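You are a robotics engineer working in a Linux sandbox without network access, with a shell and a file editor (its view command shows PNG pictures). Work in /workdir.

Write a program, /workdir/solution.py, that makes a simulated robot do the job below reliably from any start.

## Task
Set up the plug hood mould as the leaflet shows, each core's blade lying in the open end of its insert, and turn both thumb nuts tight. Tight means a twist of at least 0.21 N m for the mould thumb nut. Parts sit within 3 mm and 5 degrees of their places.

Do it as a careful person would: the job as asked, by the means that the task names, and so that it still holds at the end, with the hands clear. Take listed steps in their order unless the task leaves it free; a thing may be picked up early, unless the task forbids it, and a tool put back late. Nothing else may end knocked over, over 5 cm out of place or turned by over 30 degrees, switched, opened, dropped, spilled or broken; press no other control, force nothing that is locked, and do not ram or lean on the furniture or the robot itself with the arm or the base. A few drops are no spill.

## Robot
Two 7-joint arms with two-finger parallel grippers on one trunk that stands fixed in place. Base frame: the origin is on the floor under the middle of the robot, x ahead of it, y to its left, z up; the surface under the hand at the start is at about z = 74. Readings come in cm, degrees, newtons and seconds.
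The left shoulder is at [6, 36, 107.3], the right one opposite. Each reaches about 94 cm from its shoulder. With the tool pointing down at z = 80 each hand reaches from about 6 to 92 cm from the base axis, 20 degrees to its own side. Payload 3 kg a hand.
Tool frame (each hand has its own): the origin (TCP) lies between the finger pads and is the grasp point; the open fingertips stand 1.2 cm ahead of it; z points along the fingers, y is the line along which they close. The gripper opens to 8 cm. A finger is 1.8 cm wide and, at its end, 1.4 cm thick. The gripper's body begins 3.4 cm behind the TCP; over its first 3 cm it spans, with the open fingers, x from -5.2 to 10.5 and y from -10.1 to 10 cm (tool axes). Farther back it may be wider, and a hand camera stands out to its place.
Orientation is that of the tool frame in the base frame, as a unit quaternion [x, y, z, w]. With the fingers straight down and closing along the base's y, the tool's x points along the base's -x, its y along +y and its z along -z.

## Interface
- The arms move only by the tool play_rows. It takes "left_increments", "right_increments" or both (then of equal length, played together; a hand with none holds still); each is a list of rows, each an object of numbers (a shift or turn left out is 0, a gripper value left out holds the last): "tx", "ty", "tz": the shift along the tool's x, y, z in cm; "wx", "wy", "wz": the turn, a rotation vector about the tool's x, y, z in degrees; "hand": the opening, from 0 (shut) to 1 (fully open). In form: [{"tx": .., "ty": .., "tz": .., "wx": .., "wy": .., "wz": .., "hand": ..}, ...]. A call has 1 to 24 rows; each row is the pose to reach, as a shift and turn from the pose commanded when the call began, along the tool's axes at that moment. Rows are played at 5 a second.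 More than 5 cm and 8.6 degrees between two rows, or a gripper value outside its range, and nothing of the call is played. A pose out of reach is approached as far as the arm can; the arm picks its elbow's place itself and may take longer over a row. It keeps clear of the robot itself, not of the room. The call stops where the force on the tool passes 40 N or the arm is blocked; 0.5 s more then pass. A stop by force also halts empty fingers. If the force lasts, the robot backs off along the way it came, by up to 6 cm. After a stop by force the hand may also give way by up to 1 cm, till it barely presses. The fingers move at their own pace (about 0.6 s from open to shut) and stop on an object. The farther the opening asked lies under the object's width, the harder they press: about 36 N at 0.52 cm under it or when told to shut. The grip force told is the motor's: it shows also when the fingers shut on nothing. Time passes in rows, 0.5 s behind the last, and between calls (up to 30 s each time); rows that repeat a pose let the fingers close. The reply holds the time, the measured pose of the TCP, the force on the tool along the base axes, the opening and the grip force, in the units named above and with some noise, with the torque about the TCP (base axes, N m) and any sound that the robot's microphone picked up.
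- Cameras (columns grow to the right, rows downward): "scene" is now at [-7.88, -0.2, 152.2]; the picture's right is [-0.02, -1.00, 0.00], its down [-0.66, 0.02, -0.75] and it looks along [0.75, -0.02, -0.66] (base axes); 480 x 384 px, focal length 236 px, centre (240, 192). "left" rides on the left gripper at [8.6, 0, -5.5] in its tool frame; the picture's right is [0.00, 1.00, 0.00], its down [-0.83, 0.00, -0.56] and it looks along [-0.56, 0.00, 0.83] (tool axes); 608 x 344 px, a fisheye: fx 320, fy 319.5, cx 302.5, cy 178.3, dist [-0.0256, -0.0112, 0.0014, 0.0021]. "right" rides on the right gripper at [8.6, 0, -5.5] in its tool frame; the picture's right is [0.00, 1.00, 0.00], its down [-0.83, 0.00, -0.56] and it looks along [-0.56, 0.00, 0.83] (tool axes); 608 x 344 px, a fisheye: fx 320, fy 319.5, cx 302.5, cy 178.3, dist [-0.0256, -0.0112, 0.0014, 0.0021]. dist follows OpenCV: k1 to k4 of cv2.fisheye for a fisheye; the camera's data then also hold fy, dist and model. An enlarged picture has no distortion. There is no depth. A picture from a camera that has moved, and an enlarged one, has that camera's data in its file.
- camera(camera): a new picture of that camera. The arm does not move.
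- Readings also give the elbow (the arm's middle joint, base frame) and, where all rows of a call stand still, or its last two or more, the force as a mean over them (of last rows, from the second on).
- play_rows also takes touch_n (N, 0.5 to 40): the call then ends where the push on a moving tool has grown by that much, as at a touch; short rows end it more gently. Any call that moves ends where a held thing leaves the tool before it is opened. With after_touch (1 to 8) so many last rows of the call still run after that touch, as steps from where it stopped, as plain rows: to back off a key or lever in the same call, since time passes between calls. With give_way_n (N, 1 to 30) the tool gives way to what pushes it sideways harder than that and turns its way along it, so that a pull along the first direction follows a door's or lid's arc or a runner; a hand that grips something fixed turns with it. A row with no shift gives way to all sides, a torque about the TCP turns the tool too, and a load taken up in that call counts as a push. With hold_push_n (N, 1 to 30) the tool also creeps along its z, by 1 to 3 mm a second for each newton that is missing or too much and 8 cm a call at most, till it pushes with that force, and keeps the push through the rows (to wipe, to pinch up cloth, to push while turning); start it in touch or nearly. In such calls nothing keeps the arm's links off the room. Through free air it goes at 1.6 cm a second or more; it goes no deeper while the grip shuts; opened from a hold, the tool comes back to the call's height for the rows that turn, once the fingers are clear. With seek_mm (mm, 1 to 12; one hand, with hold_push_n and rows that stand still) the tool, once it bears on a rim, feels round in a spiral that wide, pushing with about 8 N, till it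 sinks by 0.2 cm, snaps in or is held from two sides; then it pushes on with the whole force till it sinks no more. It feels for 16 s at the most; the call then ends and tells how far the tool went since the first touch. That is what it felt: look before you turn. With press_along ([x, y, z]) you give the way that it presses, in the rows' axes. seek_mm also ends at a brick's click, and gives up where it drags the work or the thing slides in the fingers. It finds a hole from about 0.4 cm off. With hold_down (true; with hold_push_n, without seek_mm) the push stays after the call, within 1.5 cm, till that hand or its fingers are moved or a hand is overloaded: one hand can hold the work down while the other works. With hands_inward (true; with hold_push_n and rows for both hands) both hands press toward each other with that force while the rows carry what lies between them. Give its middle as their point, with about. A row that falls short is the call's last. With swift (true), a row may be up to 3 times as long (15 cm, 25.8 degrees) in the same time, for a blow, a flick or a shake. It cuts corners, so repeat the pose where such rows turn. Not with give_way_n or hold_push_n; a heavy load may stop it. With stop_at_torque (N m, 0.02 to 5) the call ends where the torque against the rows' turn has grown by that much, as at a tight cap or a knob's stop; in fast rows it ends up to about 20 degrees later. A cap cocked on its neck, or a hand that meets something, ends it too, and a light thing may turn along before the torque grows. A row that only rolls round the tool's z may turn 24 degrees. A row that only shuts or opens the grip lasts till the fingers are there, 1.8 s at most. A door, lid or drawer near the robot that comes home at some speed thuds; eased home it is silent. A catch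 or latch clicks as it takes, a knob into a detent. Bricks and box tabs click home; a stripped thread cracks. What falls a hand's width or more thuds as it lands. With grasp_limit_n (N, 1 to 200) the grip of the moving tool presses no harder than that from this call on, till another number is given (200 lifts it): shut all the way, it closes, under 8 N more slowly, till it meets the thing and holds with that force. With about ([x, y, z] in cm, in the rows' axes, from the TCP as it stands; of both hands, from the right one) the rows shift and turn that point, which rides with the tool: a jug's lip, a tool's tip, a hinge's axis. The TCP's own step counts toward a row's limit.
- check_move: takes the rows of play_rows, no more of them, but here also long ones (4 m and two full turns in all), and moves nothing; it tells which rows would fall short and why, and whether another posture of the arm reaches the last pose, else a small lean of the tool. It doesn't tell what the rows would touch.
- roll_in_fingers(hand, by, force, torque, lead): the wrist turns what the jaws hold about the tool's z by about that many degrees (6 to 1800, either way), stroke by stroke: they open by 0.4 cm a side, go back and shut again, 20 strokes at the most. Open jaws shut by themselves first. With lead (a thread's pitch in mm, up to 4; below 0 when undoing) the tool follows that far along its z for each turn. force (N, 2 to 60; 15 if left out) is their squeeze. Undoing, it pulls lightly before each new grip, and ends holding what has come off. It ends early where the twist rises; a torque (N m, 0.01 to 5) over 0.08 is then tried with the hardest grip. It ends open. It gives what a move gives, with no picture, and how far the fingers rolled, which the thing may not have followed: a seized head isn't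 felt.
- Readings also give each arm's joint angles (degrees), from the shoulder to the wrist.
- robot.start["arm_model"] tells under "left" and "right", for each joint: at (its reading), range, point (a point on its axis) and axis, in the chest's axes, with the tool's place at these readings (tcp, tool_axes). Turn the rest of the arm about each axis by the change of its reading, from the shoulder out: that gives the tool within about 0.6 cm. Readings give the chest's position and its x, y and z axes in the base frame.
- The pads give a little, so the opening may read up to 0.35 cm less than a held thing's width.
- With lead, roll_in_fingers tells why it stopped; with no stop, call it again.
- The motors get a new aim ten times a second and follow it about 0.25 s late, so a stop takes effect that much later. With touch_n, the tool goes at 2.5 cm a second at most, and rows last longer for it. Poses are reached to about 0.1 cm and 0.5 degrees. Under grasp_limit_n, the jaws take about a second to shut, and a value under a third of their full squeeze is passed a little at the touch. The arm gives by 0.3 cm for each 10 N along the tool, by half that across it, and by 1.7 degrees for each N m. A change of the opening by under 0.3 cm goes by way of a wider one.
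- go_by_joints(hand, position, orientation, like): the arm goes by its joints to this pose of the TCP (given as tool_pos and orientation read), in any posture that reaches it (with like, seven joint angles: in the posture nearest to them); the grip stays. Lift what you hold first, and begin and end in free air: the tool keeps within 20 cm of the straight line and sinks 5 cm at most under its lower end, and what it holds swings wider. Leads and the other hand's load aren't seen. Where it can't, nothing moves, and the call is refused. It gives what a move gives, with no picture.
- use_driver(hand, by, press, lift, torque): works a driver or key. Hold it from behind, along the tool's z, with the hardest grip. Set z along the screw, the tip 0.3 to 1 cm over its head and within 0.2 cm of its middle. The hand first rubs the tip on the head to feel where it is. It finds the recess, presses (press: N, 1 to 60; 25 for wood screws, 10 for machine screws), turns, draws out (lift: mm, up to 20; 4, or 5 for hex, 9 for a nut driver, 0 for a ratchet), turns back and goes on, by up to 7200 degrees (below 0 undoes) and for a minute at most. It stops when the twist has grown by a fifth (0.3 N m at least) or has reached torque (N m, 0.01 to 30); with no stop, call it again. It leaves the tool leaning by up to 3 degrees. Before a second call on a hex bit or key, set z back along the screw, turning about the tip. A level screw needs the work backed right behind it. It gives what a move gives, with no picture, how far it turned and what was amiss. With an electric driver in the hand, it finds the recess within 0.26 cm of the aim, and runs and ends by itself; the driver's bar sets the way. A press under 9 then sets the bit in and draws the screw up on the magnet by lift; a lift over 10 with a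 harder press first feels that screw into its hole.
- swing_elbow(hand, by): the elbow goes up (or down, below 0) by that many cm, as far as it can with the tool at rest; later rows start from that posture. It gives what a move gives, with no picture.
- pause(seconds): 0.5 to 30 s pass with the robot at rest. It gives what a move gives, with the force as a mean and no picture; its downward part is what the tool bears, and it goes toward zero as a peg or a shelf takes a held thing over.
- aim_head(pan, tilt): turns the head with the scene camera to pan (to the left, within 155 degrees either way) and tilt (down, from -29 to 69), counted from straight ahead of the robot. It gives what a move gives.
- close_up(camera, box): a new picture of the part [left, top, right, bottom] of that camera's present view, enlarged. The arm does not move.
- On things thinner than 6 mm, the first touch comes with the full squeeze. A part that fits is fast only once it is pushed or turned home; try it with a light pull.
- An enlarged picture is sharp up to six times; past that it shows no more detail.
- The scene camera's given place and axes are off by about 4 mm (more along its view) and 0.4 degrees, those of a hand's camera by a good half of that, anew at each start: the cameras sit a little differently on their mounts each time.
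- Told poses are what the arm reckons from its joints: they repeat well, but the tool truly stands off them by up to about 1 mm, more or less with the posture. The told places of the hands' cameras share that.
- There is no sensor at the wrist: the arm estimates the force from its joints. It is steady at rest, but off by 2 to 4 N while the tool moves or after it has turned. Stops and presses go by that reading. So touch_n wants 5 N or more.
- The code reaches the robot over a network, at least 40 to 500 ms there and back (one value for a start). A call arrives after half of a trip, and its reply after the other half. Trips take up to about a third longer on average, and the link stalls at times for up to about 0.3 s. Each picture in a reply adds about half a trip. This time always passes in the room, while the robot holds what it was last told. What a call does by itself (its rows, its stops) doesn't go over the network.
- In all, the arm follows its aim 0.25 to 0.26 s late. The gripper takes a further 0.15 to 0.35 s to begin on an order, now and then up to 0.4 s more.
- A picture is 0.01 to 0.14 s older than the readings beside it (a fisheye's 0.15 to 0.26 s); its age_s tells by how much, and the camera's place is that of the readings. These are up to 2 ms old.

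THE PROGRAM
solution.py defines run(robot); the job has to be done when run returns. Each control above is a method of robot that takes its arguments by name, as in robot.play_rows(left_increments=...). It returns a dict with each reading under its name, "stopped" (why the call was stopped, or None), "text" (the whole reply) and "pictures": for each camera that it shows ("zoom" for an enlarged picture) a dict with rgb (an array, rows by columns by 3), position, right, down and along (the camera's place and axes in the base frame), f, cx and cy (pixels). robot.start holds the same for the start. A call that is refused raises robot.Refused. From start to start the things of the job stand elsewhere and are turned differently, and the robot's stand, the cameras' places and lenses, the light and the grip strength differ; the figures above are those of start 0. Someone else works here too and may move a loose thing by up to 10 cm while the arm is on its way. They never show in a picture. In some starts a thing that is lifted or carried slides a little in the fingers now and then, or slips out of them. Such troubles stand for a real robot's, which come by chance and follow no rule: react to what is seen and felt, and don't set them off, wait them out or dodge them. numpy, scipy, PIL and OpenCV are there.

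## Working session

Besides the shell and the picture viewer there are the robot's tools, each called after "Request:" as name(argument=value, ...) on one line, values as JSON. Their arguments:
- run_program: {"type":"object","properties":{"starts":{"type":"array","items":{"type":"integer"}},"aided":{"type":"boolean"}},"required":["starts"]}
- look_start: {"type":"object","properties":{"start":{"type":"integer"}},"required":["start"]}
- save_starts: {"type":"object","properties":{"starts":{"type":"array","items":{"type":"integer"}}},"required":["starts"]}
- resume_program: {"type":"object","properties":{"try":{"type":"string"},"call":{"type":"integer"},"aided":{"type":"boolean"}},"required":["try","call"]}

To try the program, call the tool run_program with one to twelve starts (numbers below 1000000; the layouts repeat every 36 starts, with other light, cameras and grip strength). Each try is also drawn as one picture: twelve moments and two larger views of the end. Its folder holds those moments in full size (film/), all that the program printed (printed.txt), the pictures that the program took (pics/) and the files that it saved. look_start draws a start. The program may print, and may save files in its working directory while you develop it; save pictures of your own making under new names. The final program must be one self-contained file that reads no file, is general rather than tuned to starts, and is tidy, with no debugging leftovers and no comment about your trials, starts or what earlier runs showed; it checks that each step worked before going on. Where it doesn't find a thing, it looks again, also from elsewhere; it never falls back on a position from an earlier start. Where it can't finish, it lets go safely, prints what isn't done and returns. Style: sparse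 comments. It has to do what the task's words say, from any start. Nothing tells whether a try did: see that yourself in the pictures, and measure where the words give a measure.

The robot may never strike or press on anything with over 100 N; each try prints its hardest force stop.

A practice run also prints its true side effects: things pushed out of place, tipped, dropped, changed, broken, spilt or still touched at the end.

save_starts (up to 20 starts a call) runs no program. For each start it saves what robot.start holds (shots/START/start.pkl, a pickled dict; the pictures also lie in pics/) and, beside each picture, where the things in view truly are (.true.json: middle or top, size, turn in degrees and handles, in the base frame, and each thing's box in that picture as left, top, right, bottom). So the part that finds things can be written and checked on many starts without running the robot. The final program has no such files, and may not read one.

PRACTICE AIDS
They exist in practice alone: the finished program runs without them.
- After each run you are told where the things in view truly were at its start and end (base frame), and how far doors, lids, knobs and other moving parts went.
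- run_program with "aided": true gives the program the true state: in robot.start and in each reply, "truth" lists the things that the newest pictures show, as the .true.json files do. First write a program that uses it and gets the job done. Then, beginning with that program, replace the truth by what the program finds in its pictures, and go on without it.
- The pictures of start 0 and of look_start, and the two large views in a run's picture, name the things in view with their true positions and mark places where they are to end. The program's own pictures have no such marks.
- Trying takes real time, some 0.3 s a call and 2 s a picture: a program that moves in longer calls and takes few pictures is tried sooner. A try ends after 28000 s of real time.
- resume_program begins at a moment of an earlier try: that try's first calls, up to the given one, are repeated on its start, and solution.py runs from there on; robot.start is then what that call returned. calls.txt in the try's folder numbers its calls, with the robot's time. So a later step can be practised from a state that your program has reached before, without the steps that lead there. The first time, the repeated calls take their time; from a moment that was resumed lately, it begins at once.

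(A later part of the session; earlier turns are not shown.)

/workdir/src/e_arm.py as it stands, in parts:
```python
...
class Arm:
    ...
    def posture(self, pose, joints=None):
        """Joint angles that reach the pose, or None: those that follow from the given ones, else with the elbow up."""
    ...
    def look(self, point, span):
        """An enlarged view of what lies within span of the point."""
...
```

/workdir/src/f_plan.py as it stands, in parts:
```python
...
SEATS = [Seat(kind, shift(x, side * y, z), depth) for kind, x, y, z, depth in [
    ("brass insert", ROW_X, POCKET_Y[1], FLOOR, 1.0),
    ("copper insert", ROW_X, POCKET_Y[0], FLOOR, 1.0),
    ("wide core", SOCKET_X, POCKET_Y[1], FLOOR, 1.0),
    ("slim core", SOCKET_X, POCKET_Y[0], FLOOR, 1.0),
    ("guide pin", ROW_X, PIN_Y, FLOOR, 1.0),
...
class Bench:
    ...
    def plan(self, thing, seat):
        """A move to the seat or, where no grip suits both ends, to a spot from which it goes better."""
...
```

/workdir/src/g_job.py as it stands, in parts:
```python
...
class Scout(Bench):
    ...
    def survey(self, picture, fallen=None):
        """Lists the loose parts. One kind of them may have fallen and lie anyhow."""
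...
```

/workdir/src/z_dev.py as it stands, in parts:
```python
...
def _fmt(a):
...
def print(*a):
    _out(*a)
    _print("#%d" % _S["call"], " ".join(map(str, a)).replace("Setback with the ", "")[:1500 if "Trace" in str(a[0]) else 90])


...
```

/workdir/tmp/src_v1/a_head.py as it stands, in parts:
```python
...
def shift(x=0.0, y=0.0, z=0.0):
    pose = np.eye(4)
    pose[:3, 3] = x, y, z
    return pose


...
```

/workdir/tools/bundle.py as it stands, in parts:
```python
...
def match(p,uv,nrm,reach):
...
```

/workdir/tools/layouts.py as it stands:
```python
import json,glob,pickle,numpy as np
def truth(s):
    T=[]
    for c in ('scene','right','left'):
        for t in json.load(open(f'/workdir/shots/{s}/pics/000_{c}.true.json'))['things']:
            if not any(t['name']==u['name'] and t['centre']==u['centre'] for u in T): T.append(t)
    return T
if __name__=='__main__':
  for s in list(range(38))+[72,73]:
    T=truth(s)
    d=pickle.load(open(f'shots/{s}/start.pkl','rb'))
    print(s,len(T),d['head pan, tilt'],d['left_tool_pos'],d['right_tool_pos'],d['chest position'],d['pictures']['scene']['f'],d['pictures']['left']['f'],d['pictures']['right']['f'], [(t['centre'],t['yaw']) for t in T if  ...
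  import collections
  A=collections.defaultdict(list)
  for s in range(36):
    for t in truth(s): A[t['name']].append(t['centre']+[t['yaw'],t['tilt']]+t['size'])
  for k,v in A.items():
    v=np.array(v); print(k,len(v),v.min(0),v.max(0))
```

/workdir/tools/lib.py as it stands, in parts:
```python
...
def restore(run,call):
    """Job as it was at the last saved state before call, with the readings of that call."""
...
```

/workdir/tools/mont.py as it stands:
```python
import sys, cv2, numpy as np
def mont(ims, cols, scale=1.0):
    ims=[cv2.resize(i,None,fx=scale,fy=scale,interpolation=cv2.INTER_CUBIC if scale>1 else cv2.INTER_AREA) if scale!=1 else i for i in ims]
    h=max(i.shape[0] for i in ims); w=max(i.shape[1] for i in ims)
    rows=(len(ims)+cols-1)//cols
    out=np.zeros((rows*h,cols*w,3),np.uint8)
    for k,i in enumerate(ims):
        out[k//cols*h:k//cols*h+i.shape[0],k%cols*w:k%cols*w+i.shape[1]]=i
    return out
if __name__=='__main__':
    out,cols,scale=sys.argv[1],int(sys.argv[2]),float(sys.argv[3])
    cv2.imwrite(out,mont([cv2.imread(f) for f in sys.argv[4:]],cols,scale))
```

View /workdir/tmp/a.png

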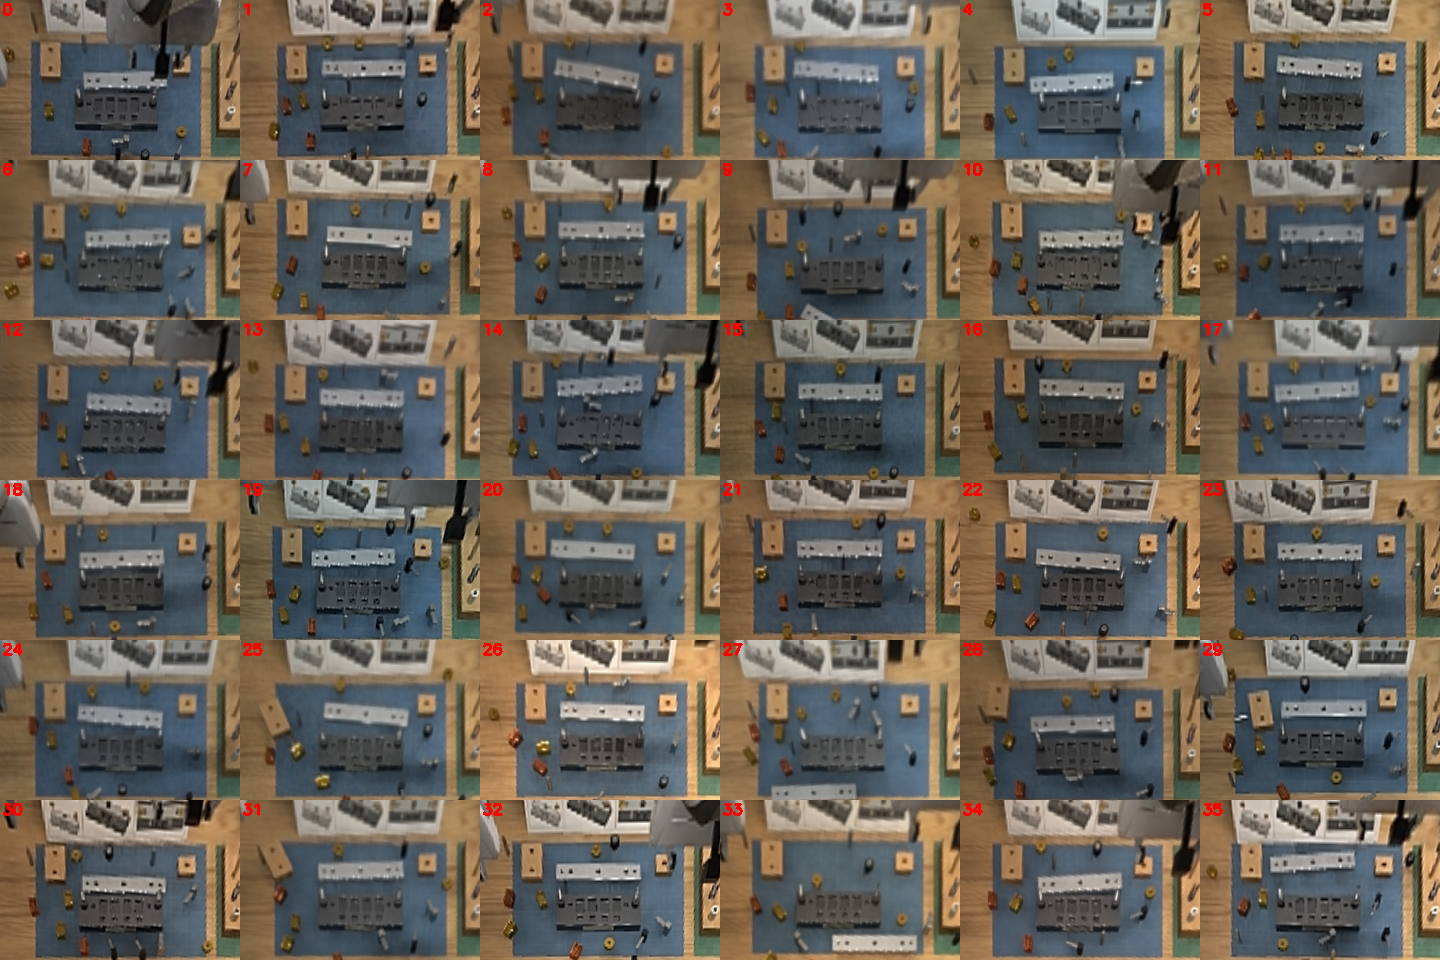

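```bash
cd /workdir && cat runs/018_start29/printed.txt; awk '/===== guide pin/{c++} c>=2' runs/018_start29/trace.txt | grep -vE "^   \.|survey|found|look " | cut -c1-230 | head -24; echo; grep -nE "^   \.(35[89]|36[0-9]) " runs/018_start16/trace.txt | cut -c1-220
```

```text
#172 guide pin: no guide pin is within reach
#181 guide pin: no guide pin is within reach
#200 guide pin: no guide pin is within reach
#209 guide pin: no guide pin is within reach
solution.py:517: RuntimeWarning: invalid value encountered in divide
  score = maps.take(index + (layer * height * width)[:, None]).sum(0, dtype=np.int32) / (255 * len(u))
#422 The mould is set up and both thumb nuts are tight.
#422 END calls 422 cpu 79 real 1034
#172 ===== guide pin@8.2 
#172 plan guide pin[ 93.12 -42.94  74.58] h89 t90 s0.55 e3.6 {WRONG 23.82 -33.74 -2.92 h0 T0} guide pin@8.2 -> None (0.8s) 
Setback with the guide pin: no guide pin is within reach
#181 recover guide pin@8.2 -> None (9.7s) 
#181 ===== guide pin@8.2 
#181 plan guide pin[98.65 37.89 76.08] h-0 t0 s0.54 e3.5 {WRONG 20.75 14.69 1.48 h0 T90} guide pin@8.2 -> None (1.4s) 
Setback with the guide pin: no guide pin is within reach
#200 search guide pin [67.98 -0.93 73.98] -> None (1.3s) 
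#200 recover guide pin@8.2 -> None (11.3s) 
#200 ===== guide pin@8.2 
#200 plan guide pin[69.78 -0.97 76.98] h179 t90 s0.55 e2.8 {WRONG 0.48 8.23 -0.52 h0 T0} guide pin@8.2 -> None (1.1s) 
Setback with the guide pin: no guide pin is within reach
#209 recover guide pin@8.2 -> None (7.3s) 
#209 ===== guide pin@8.2 
#209 plan guide pin[97.45 37.48 76.08] h-0 t0 s0.53 e3.4 {WRONG 19.55 14.28 1.48 h0 T90} guide pin@8.2 -> None (1.2s) 
Setback with the guide pin: no guide pin is within reach
#215 recover guide pin@8.2 -> None (7.9s) 
#215 ===== guide pin@8.2 
#215 plan guide pin[77.35 23.17 74.58] h110 t90 s0.51 e3.4 {-0.55 -0.03 -0.02 h0 T90} guide pin@8.2 -> Move(left c5.04 w1.2 hc2.1 open3.4/2.4 pick y-70 l0 end y-70 l0 SHIFT sl0 at[0.4 0.  2.6]) (0.7s) 
#218 inspect left guide pin[77.35 23.17 74.58] h110 t90 s0.51 e3.4 {-0.55 -0.03 -0.02 h0 T90} -> guide pin[77.83 23.33 74.54] h107 t90 s0.65 e4.5 {-0.07 0.13 -0.06 h0 T90} (0.0s) 
#218 plan guide pin[77.83 23.33 74.54] h107 t90 s0.65 e4.5 {-0.07 0.13 -0.06 h0 T90} guide pin@8.2 -> Move(left c9.31 w1.2 hc2.0 open3.4/2.4 pick y-72 l30 end y-75 l60 SHIFT sl0 at[0.8 0.  2.8]) (0.3s) 
#220 inspect left guide pin[77.83 23.33 74.54] h107 t90 s0.65 e4.5 {-0.07 0.13 -0.06 h0 T90} -> guide pin[77.81 23.36 74.54] h108 t90 s0.68 e4.2 {-0.09 0.16 -0.06 h0 T90} (0.0s) 
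#220 plan guide pin[77.81 23.36 74.54] h108 t90 s0.68 e4.2 {-0.09 0.16 -0.06 h0 T90} guide pin@8.2 -> Move(left c9.25 w1.2 hc2.0 open3.4/2.4 pick y-72 l30 end y-75 l60 SHIFT sl0 at[0.8 0.  2.8]) (0.3s) 
#228 load [-0.06 -0.02 -0.02 -0.14  0.04 -0.26] 0.402 slid [ 0.01 -0.02  0.3   0.01 12.6  -0.02] 0.478 guide pin[50.01  2.98 77.52] h-75 t1 s0.40 e0.0 {0.01 0.08 0.12 h0 T0} v228_047_load.jpg

453:   .358 play r n1  t860 [69.26, 4.85, 81.19] F [0.7, -2.0, 0.6] w 2.93 38.8 q [24, 57, 13, 70, -13, 55, -166] 
454:   .359 play r n13  t863 [69.32, 4.87, 81.12] F [-6.2, 0.7, 1.6] w 2.93 38.7 q [55, 62, -35, 69, 36, 59, 97] 
455:   .360 play r n7  t866 [69.26, 4.95, 81.13] F [-0.7, 2.1, -0.7] w 4.03 0.1 q [41, 57, -11, 70, 12, 54, -35] 
456:   .361 play r n2  t867 [69.29, 4.94, 81.13] F [-1.3, 0.7, -0.8] w 4.03 0.1 q [41, 57, -12, 70, 12, 54, -35] 
457:   .362 roll r n1 {'by': 360, 'force': 60, 'torque': 0.3, 'lead': 1.25} t894 [69.27, 4.88, 81.2] F [1.4, 0.4, -0.5] w 4.45 0.1 q [30, 56, 4, 71, -5, 54, -71] the twist at the wrist rose to the torque asked for
458:   .363 play r n2  t896 [69.25, 4.91, 81.22] F [0.0, 0.4, -0.3] w 3.95 0.0 q [27, 56, 8, 71, -9, 54, -91] 
459:   .364 play r n2  t898 [69.32, 4.92, 81.19] F [0.1, 0.3, -1.8] w 3.95 0.1 q [27, 57, 9, 70, -9, 54, -91] 
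460:   .365 play r n1  t899 [69.26, 4.91, 81.13] F [-1.9, -2.9, 1.5] w 2.89 38.7 q [27, 57, 9, 70, -9, 54, -91] 
461:   .366 play r n6  t901 [69.29, 4.94, 81.12] F [-1.6, 0.7, -1.2] w 2.85 39.2 q [36, 56, -5, 70, 6, 54, -11] stopped in row 6 (right hand): the force on the tool passed its limit at 40 N (the readings are from after t
464:   .367 play r n3  t903 [69.29, 4.94, 81.12] F [-1.3, 0.2, 0.0] w 2.85 38.8 q [36, 56, -5, 70, 6, 54, -11] 
465:   .368 play r n1  t904 [69.29, 4.94, 81.12] F [-1.6, 1.1, 0.4] w 3.86 0.0 q [37, 56, -5, 70, 6, 54, -11] 
466:   .369 play r n8 {'touch_n': 20} t907 [69.32, 4.9, 84.56] F [0.6, 0.8, -0.7] w 3.86 0.1 q [37, 53, -5, 71, 5, 56, -11] 
```

```bash
cd /workdir && cat runs/018_start13/printed.txt;  awk '/===== wide core/{c++} c>=2' runs/018_start13/trace.txt | grep -vE "survey|found|look " | cut -c1-250 | head -24
```

```text
#123 wide core: the wide core is not in the fingers
#133 wide core: no wide core is within reach
#144 wide core: the wide core is not where it was seen
#167 wide core: no wide core is within reach
#179 wide core: no wide core is within reach
#191 wide core: the wide core is not where it was seen
#211 wide core: the wide core is not where it was seen
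#241 wide core: the wide core is not in the fingers
#261 wide core: the wide core is not where it was seen
#264 Not done: wide core, slim core, slim core, guide pin, guide pin, top plate, sprue bush, th
#264 END calls 264 cpu 532 real 1113
#115 ===== wide core@5.4 
#115 plan wide core[ 87.78 -36.9   75.57] h150 t0 s0.52 e7.5 {-0.52 0.10 -0.03 h1 T0} wide core@5.4 -> Move(right c8.74 w2.3 hc4.2 open4.5/3.5 pick y105 l14 end y105 l11 SHIFT sl10 at[-0.21  0.21  3.4 ]) (17.4s) 
   .116 play r n19  t292 [88.33, -39.08, 83.64] F [0.4, -1.9, 1.6] w 4.95 0.0 q [-9, 65, 14, 55, -25, 50, -95] 
#117 inspect right wide core[ 87.78 -36.9   75.57] h150 t0 s0.52 e7.5 {-0.52 0.10 -0.03 h1 T0} -> wide core[ 88.34 -36.95  75.58] h150 t0 s0.68 e10.8 {0.04 0.05 -0.02 h1 T0} (0.5s) 
#117 plan wide core[ 88.34 -36.95  75.58] h150 t0 s0.68 e10.8 {0.04 0.05 -0.02 h1 T0} wide core@5.4 -> Move(right c9.95 w2.3 hc4.5 open4.5/3.5 pick y105 l18 end y90 l14 SHIFT sl12 at[-0.28  0.28  3.4 ]) (23.6s) 
   .118 play r n4  t318 [88.97, -39.18, 83.64] F [-1.2, -1.5, 0.0] w 4.45 0.1 q [-8, 64, 13, 57, -27, 46, -94] 
   .119 play r n7 {'touch_n': 8} t320 [89.82, -38.18, 80.72] F [3.1, 1.5, -0.5] w 4.45 0.1 q [-6, 72, 13, 48, -26, 48, -95] 
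   .120 play r n7 {'touch_n': 8} t322 [89.98, -38.23, 77.71] F [-1.5, -1.4, 1.1] w 4.45 0.0 q [-6, 77, 12, 43, -26, 47, -95] 
   .121 play r n2  t323 [89.94, -38.18, 77.71] F [0.0, -1.0, -0.4] w 4.45 0.1 q [-6, 76, 12, 44, -27, 47, -94] 
   .122 play r n1  t325 [89.96, -38.2, 77.86] F [-0.8, -1.2, 2.7] w 2.22 25.1 q [-6, 76, 12, 44, -27, 47, -94] 
   .123 play r n5  t327 [89.89, -38.18, 80.74] F [-2.5, -2.6, 2.1] w 0.0 19.5 q [-6, 71, 12, 48, -27, 48, -94] 
Setback with the wide core: the wide core is not in the fingers
   .124 play r n3  t328 [89.89, -38.18, 80.69] F [-2.5, -2.6, 2.6] w 0.0 19.2 q [-6, 72, 12, 48, -27, 48, -94] stopped in row 2 (right hand): the held thing left the tool; the commanded pose is now the measured one
   .125 play r n8 {'touch_n': 20} t330 [89.93, -38.14, 84.18] F [0.0, 2.2, -2.7] w 0.0 19.5 q [-7, 67, 13, 51, -26, 49, -94] 
   .126 play r n20  t335 [49.45, -45.57, 100.62] F [0.2, 2.6, -3.0] w 0.0 19.5 q [-20, -15, 8, 146, 1, 44, -39] 
   .127 play r n9  t338 [36.05, -48.04, 106.05] F [1.9, -2.2, -4.2] w 0.0 18.9 q [-28, -41, 5, 157, 4, 64, -25] 
#133 recover wide core@5.4 -> None (20.8s) 
#133 ===== wide core@5.4 
#133 plan wide core[ 89.06 -36.25  74.77] h167 t90 s0.59 e9.4 {-0.54 0.05 -0.03 h0 T90} wide core@5.4 -> None (4.1s) 
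Setback with the wide core: no wide core is within reach
#139 recover wide core@5.4 -> None (16.4s) 
#139 ===== wide core@5.4 
#139 plan wide core[ 67.67 -21.4   77.97] h85 t0 s0.44 e4.9 {WRONG 5.47 -5.00 0.97 h85 T0} wide core@5.4 -> Move(right c2.22 w1.6 hc0.2 open2.4/2.8 pick y85 l0 end y-0 l0 SEAT sl0 at[0.  0.  3.2]) (0.3s) 
   .140 play r n20  t388 [67.51, -23.26, 85.77] F [-1.5, 1.8, -3.7] w 5.03 0.0 q [-5, 32, 18, 110, -14, 41, -65] 
```

```bash
cd /workdir && ls runs/018_start13/film runs/018_start13/v1[1-3]*; python3 - <<'P'
import cv2,glob,numpy as np
a=cv2.imread(sorted(glob.glob('/workdir/runs/018_start13/v133*survey.jpg'))[0])[0:420,700:1390]
b=cv2.imread(glob.glob('/workdir/runs/018_start13/v117*look.jpg')[0]); b=cv2.resize(b,(420,420))
cv2.imwrite('/workdir/tmp/a.png',np.hstack([a,b]))
P
```

```text
runs/018_start13/v110_019_load.jpg
runs/018_start13/v110_020_aim.jpg
runs/018_start13/v115_021_seat.jpg
runs/018_start13/v117_022_look.jpg
runs/018_start13/v133_023_survey.jpg
runs/018_start13/v139_024_survey.jpg

runs/018_start13/film:
00_0s.png
01_29s.png
02_54s.png
03_96s.png
04_125s.png
05_159s.png
06_199s.png
07_259s.png
08_364s.png
09_519s.png
10_662s.png
11_800s.png
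```

View /workdir/tmp/a.png

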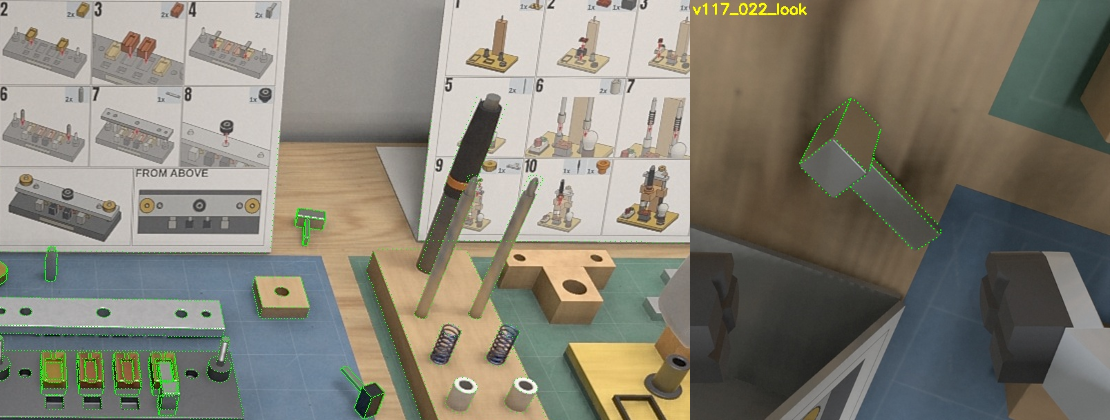

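```bash
cd /workdir
cp -r src tmp/src_v2
python3 - <<'P'
import re,glob,collections,numpy as np
S=collections.defaultdict(list); L=collections.defaultdict(list); H=collections.defaultdict(list)
for f in sorted(glob.glob('/workdir/runs/018*/trace.txt')):
    kind=None
    for l in open(f):
        m=re.match(r'#\d+ ===== ([a-z ]+)@',l)
        if m: kind=m[1]
        m=re.match(r'#\d+ seat ([a-z ]+)\[.*?s(\d\.\d+) e.*?\} \[(.*?)\]',l)
        if m: S[m[1]].append((float(m[2]),round(np.linalg.norm(np.array(m[3].split(),float)),2)))
        m=re.match(r'#\d+ load \[.*?\] (\d\.\d+) slid(!?) \[.*?\] (\d\.\d+)',l)
        if m: L[kind].append((float(m[1]),float(m[3])))
        m=re.match(r'#\d+ short \[(.*?)\]',l)
        if m: H[kind].append(float(m[1].split()[2]))
for k in S:
    a=np.array(S[k]); b=np.array(L[k]); print(k,'seat score',np.sort(a[:,0])[[0,1,2,len(a)//2]],'off',np.sort(a[:,1])[[len(a)//2,-3,-2,-1]],'load',np.sort(b[:,0])[[0,1,2,len(b)//2]],'short',np.sort(H[k])[[0,len(H[k])//2,-4,-3,-2,-1]])
P
cat > tmp/v2.py <<'P'
exec(open('tools/lib.py').read())
j=restore('018_start25',282); t=[t for t in j.loose if t.kind=='guide pin'][0]
m=j.plan(t,SEATS[9]); print(_fmt(m)); a=m.arm
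for z in (0,3,6): 
    q=a.posture(shift(z=z)@m.pick); print(z,q if q is None else np.degrees(q))
print(np.degrees(a.low),np.degrees(a.high))
P
python3 tmp/v2.py; cat tmp/plan_all.py
```

```text
brass insert seat score [0.64 0.68 0.69 0.72] off [0.04 0.07 0.08 0.09] load [0.463 0.579 0.58  0.652] short [-0.08 -0.03 -0.    0.    0.02  0.02]
copper insert seat score [0.7  0.82 0.82 0.84] off [0.08 0.09 0.09 0.1 ] load [0.588 0.653 0.655 0.678] short [-0.07 -0.03 -0.02 -0.01  0.01  0.02]
wide core seat score [0.69 0.7  0.7  0.74] off [0.04 0.08 0.09 0.12] load [0.436 0.661 0.67  0.745] short [-0.09 -0.04 -0.02 -0.    0.01  0.02]
slim core seat score [0.72 0.77 0.77 0.81] off [0.06 0.09 0.09 0.1 ] load [0.601 0.614 0.622 0.688] short [-0.06 -0.03 -0.    0.02  0.03  0.03]
guide pin seat score [0.3  0.47 0.6  0.67] off [0.06 0.07 0.28 0.45] load [0.222 0.379 0.391 0.605] short [-0.13 -0.05 -0.02  0.29  0.6   0.84]
top plate seat score [0.43 0.79 0.91 0.91] off [0.09 0.09 0.09 0.13] load [0.754 0.854 0.858 0.869] short [0.04 0.23 0.12 0.23 0.79 1.74]
sprue bush seat score [0.82 0.82 0.84 0.84] off [0.04 0.04 0.07 0.22] load [0.644 0.756 0.762 0.788] short [-0.06  0.03 -0.02  0.03  0.03  1.08]
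thumb nut seat score [0.61 0.63 0.64 0.65] off [0.04 0.05 0.05 0.06] load [0.595 0.611 0.655 0.713] short [0.69 0.75 0.75 0.79 0.8  0.8 ]
Move(right c10.39 w1.2 hc2.0 open3.4/2.4 pick y22 l30 end y30 l60 SHIFT sl0 at[0.8 0.  2.8])
0 [ 92.55  53.07 -52.11 131.96 -49.61 -26.29  92.53]
3 None
6 None
[-159.  -94. -159.   41. -159.  -28. -204.] [159.  94. 159. 169. 159. 174. 114.]
exec(open('/workdir/tools/lib.py').read())
def put(arm,pose,opening=None):
    q=arm.posture(pose); arm.reading=dict(arm.reading); r=arm.reading
    r[arm.side+'_tool_pos']=pose[:3,3]; r[arm.side+'_orientation']=Rotation.from_matrix(pose[:3,:3]).as_quat()
    if q is not None: r[arm.side+'_joint angles']=np.degrees(q)
    if opening: r[arm.side+'_gripper_width']=opening
def play(arm,poses,opening=None,**k):
    Z.append(max(p[2,3] for p in poses)-max(poses[0][2,3],poses[-1][2,3])); put(arm,poses[-1],opening)
Arm.play=play
for s in eval(sys.argv[1]):
    j=true_job(s); t0=time.time(); out=[]
    for a in j.arms: put(a,a.home)
    for seat in SEATS:
        for n in range(4):
            ms=[(j.plan(t,seat),t) for t in j.loose if t.kind==seat.kind]
            if not any(m for m,t in ms):
                print(s,'NO PLAN',_fmt(ms[0][1])); j.loose.remove(ms[0][1]); break
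            m=min([m for m,t in ms if m],key=lambda m:m.cost); Z=[]; err=''
            try: j.travel(m.arm,shift(z=HOVER)@m.pick,5)
            except Setback as e: err+=' TO PICK: %s'%e
            put(m.arm,shift(z=3)@m.pick,m.hold.width); j.active=m.arm; j.loose.remove(m.thing); j.load=Thing(seat.kind,inverse(m.hold.pose))
            try: j.travel(m.arm,shift(z=1 if m.way!="seat" else seat.depth+.9)@m.target@m.hold.pose)
            except Setback as e: err+=' TO SEAT: %s'%e
            j.load=None; put(m.arm,shift(z=HOVER)@m.target@m.hold.pose,m.release)
            if len(sys.argv)>2 or m.cost>2.5 or err or max(Z+[0])>9: print(s,_fmt(m.thing)[:-11],_fmt(m),np.round(Z),err)
            if m.way=="seat": break
            j.loose.append(Thing(seat.kind,m.target))
        j.done.append(seat)
    print(s,'time %.0f'%(time.time()-t0),flush=True)
```

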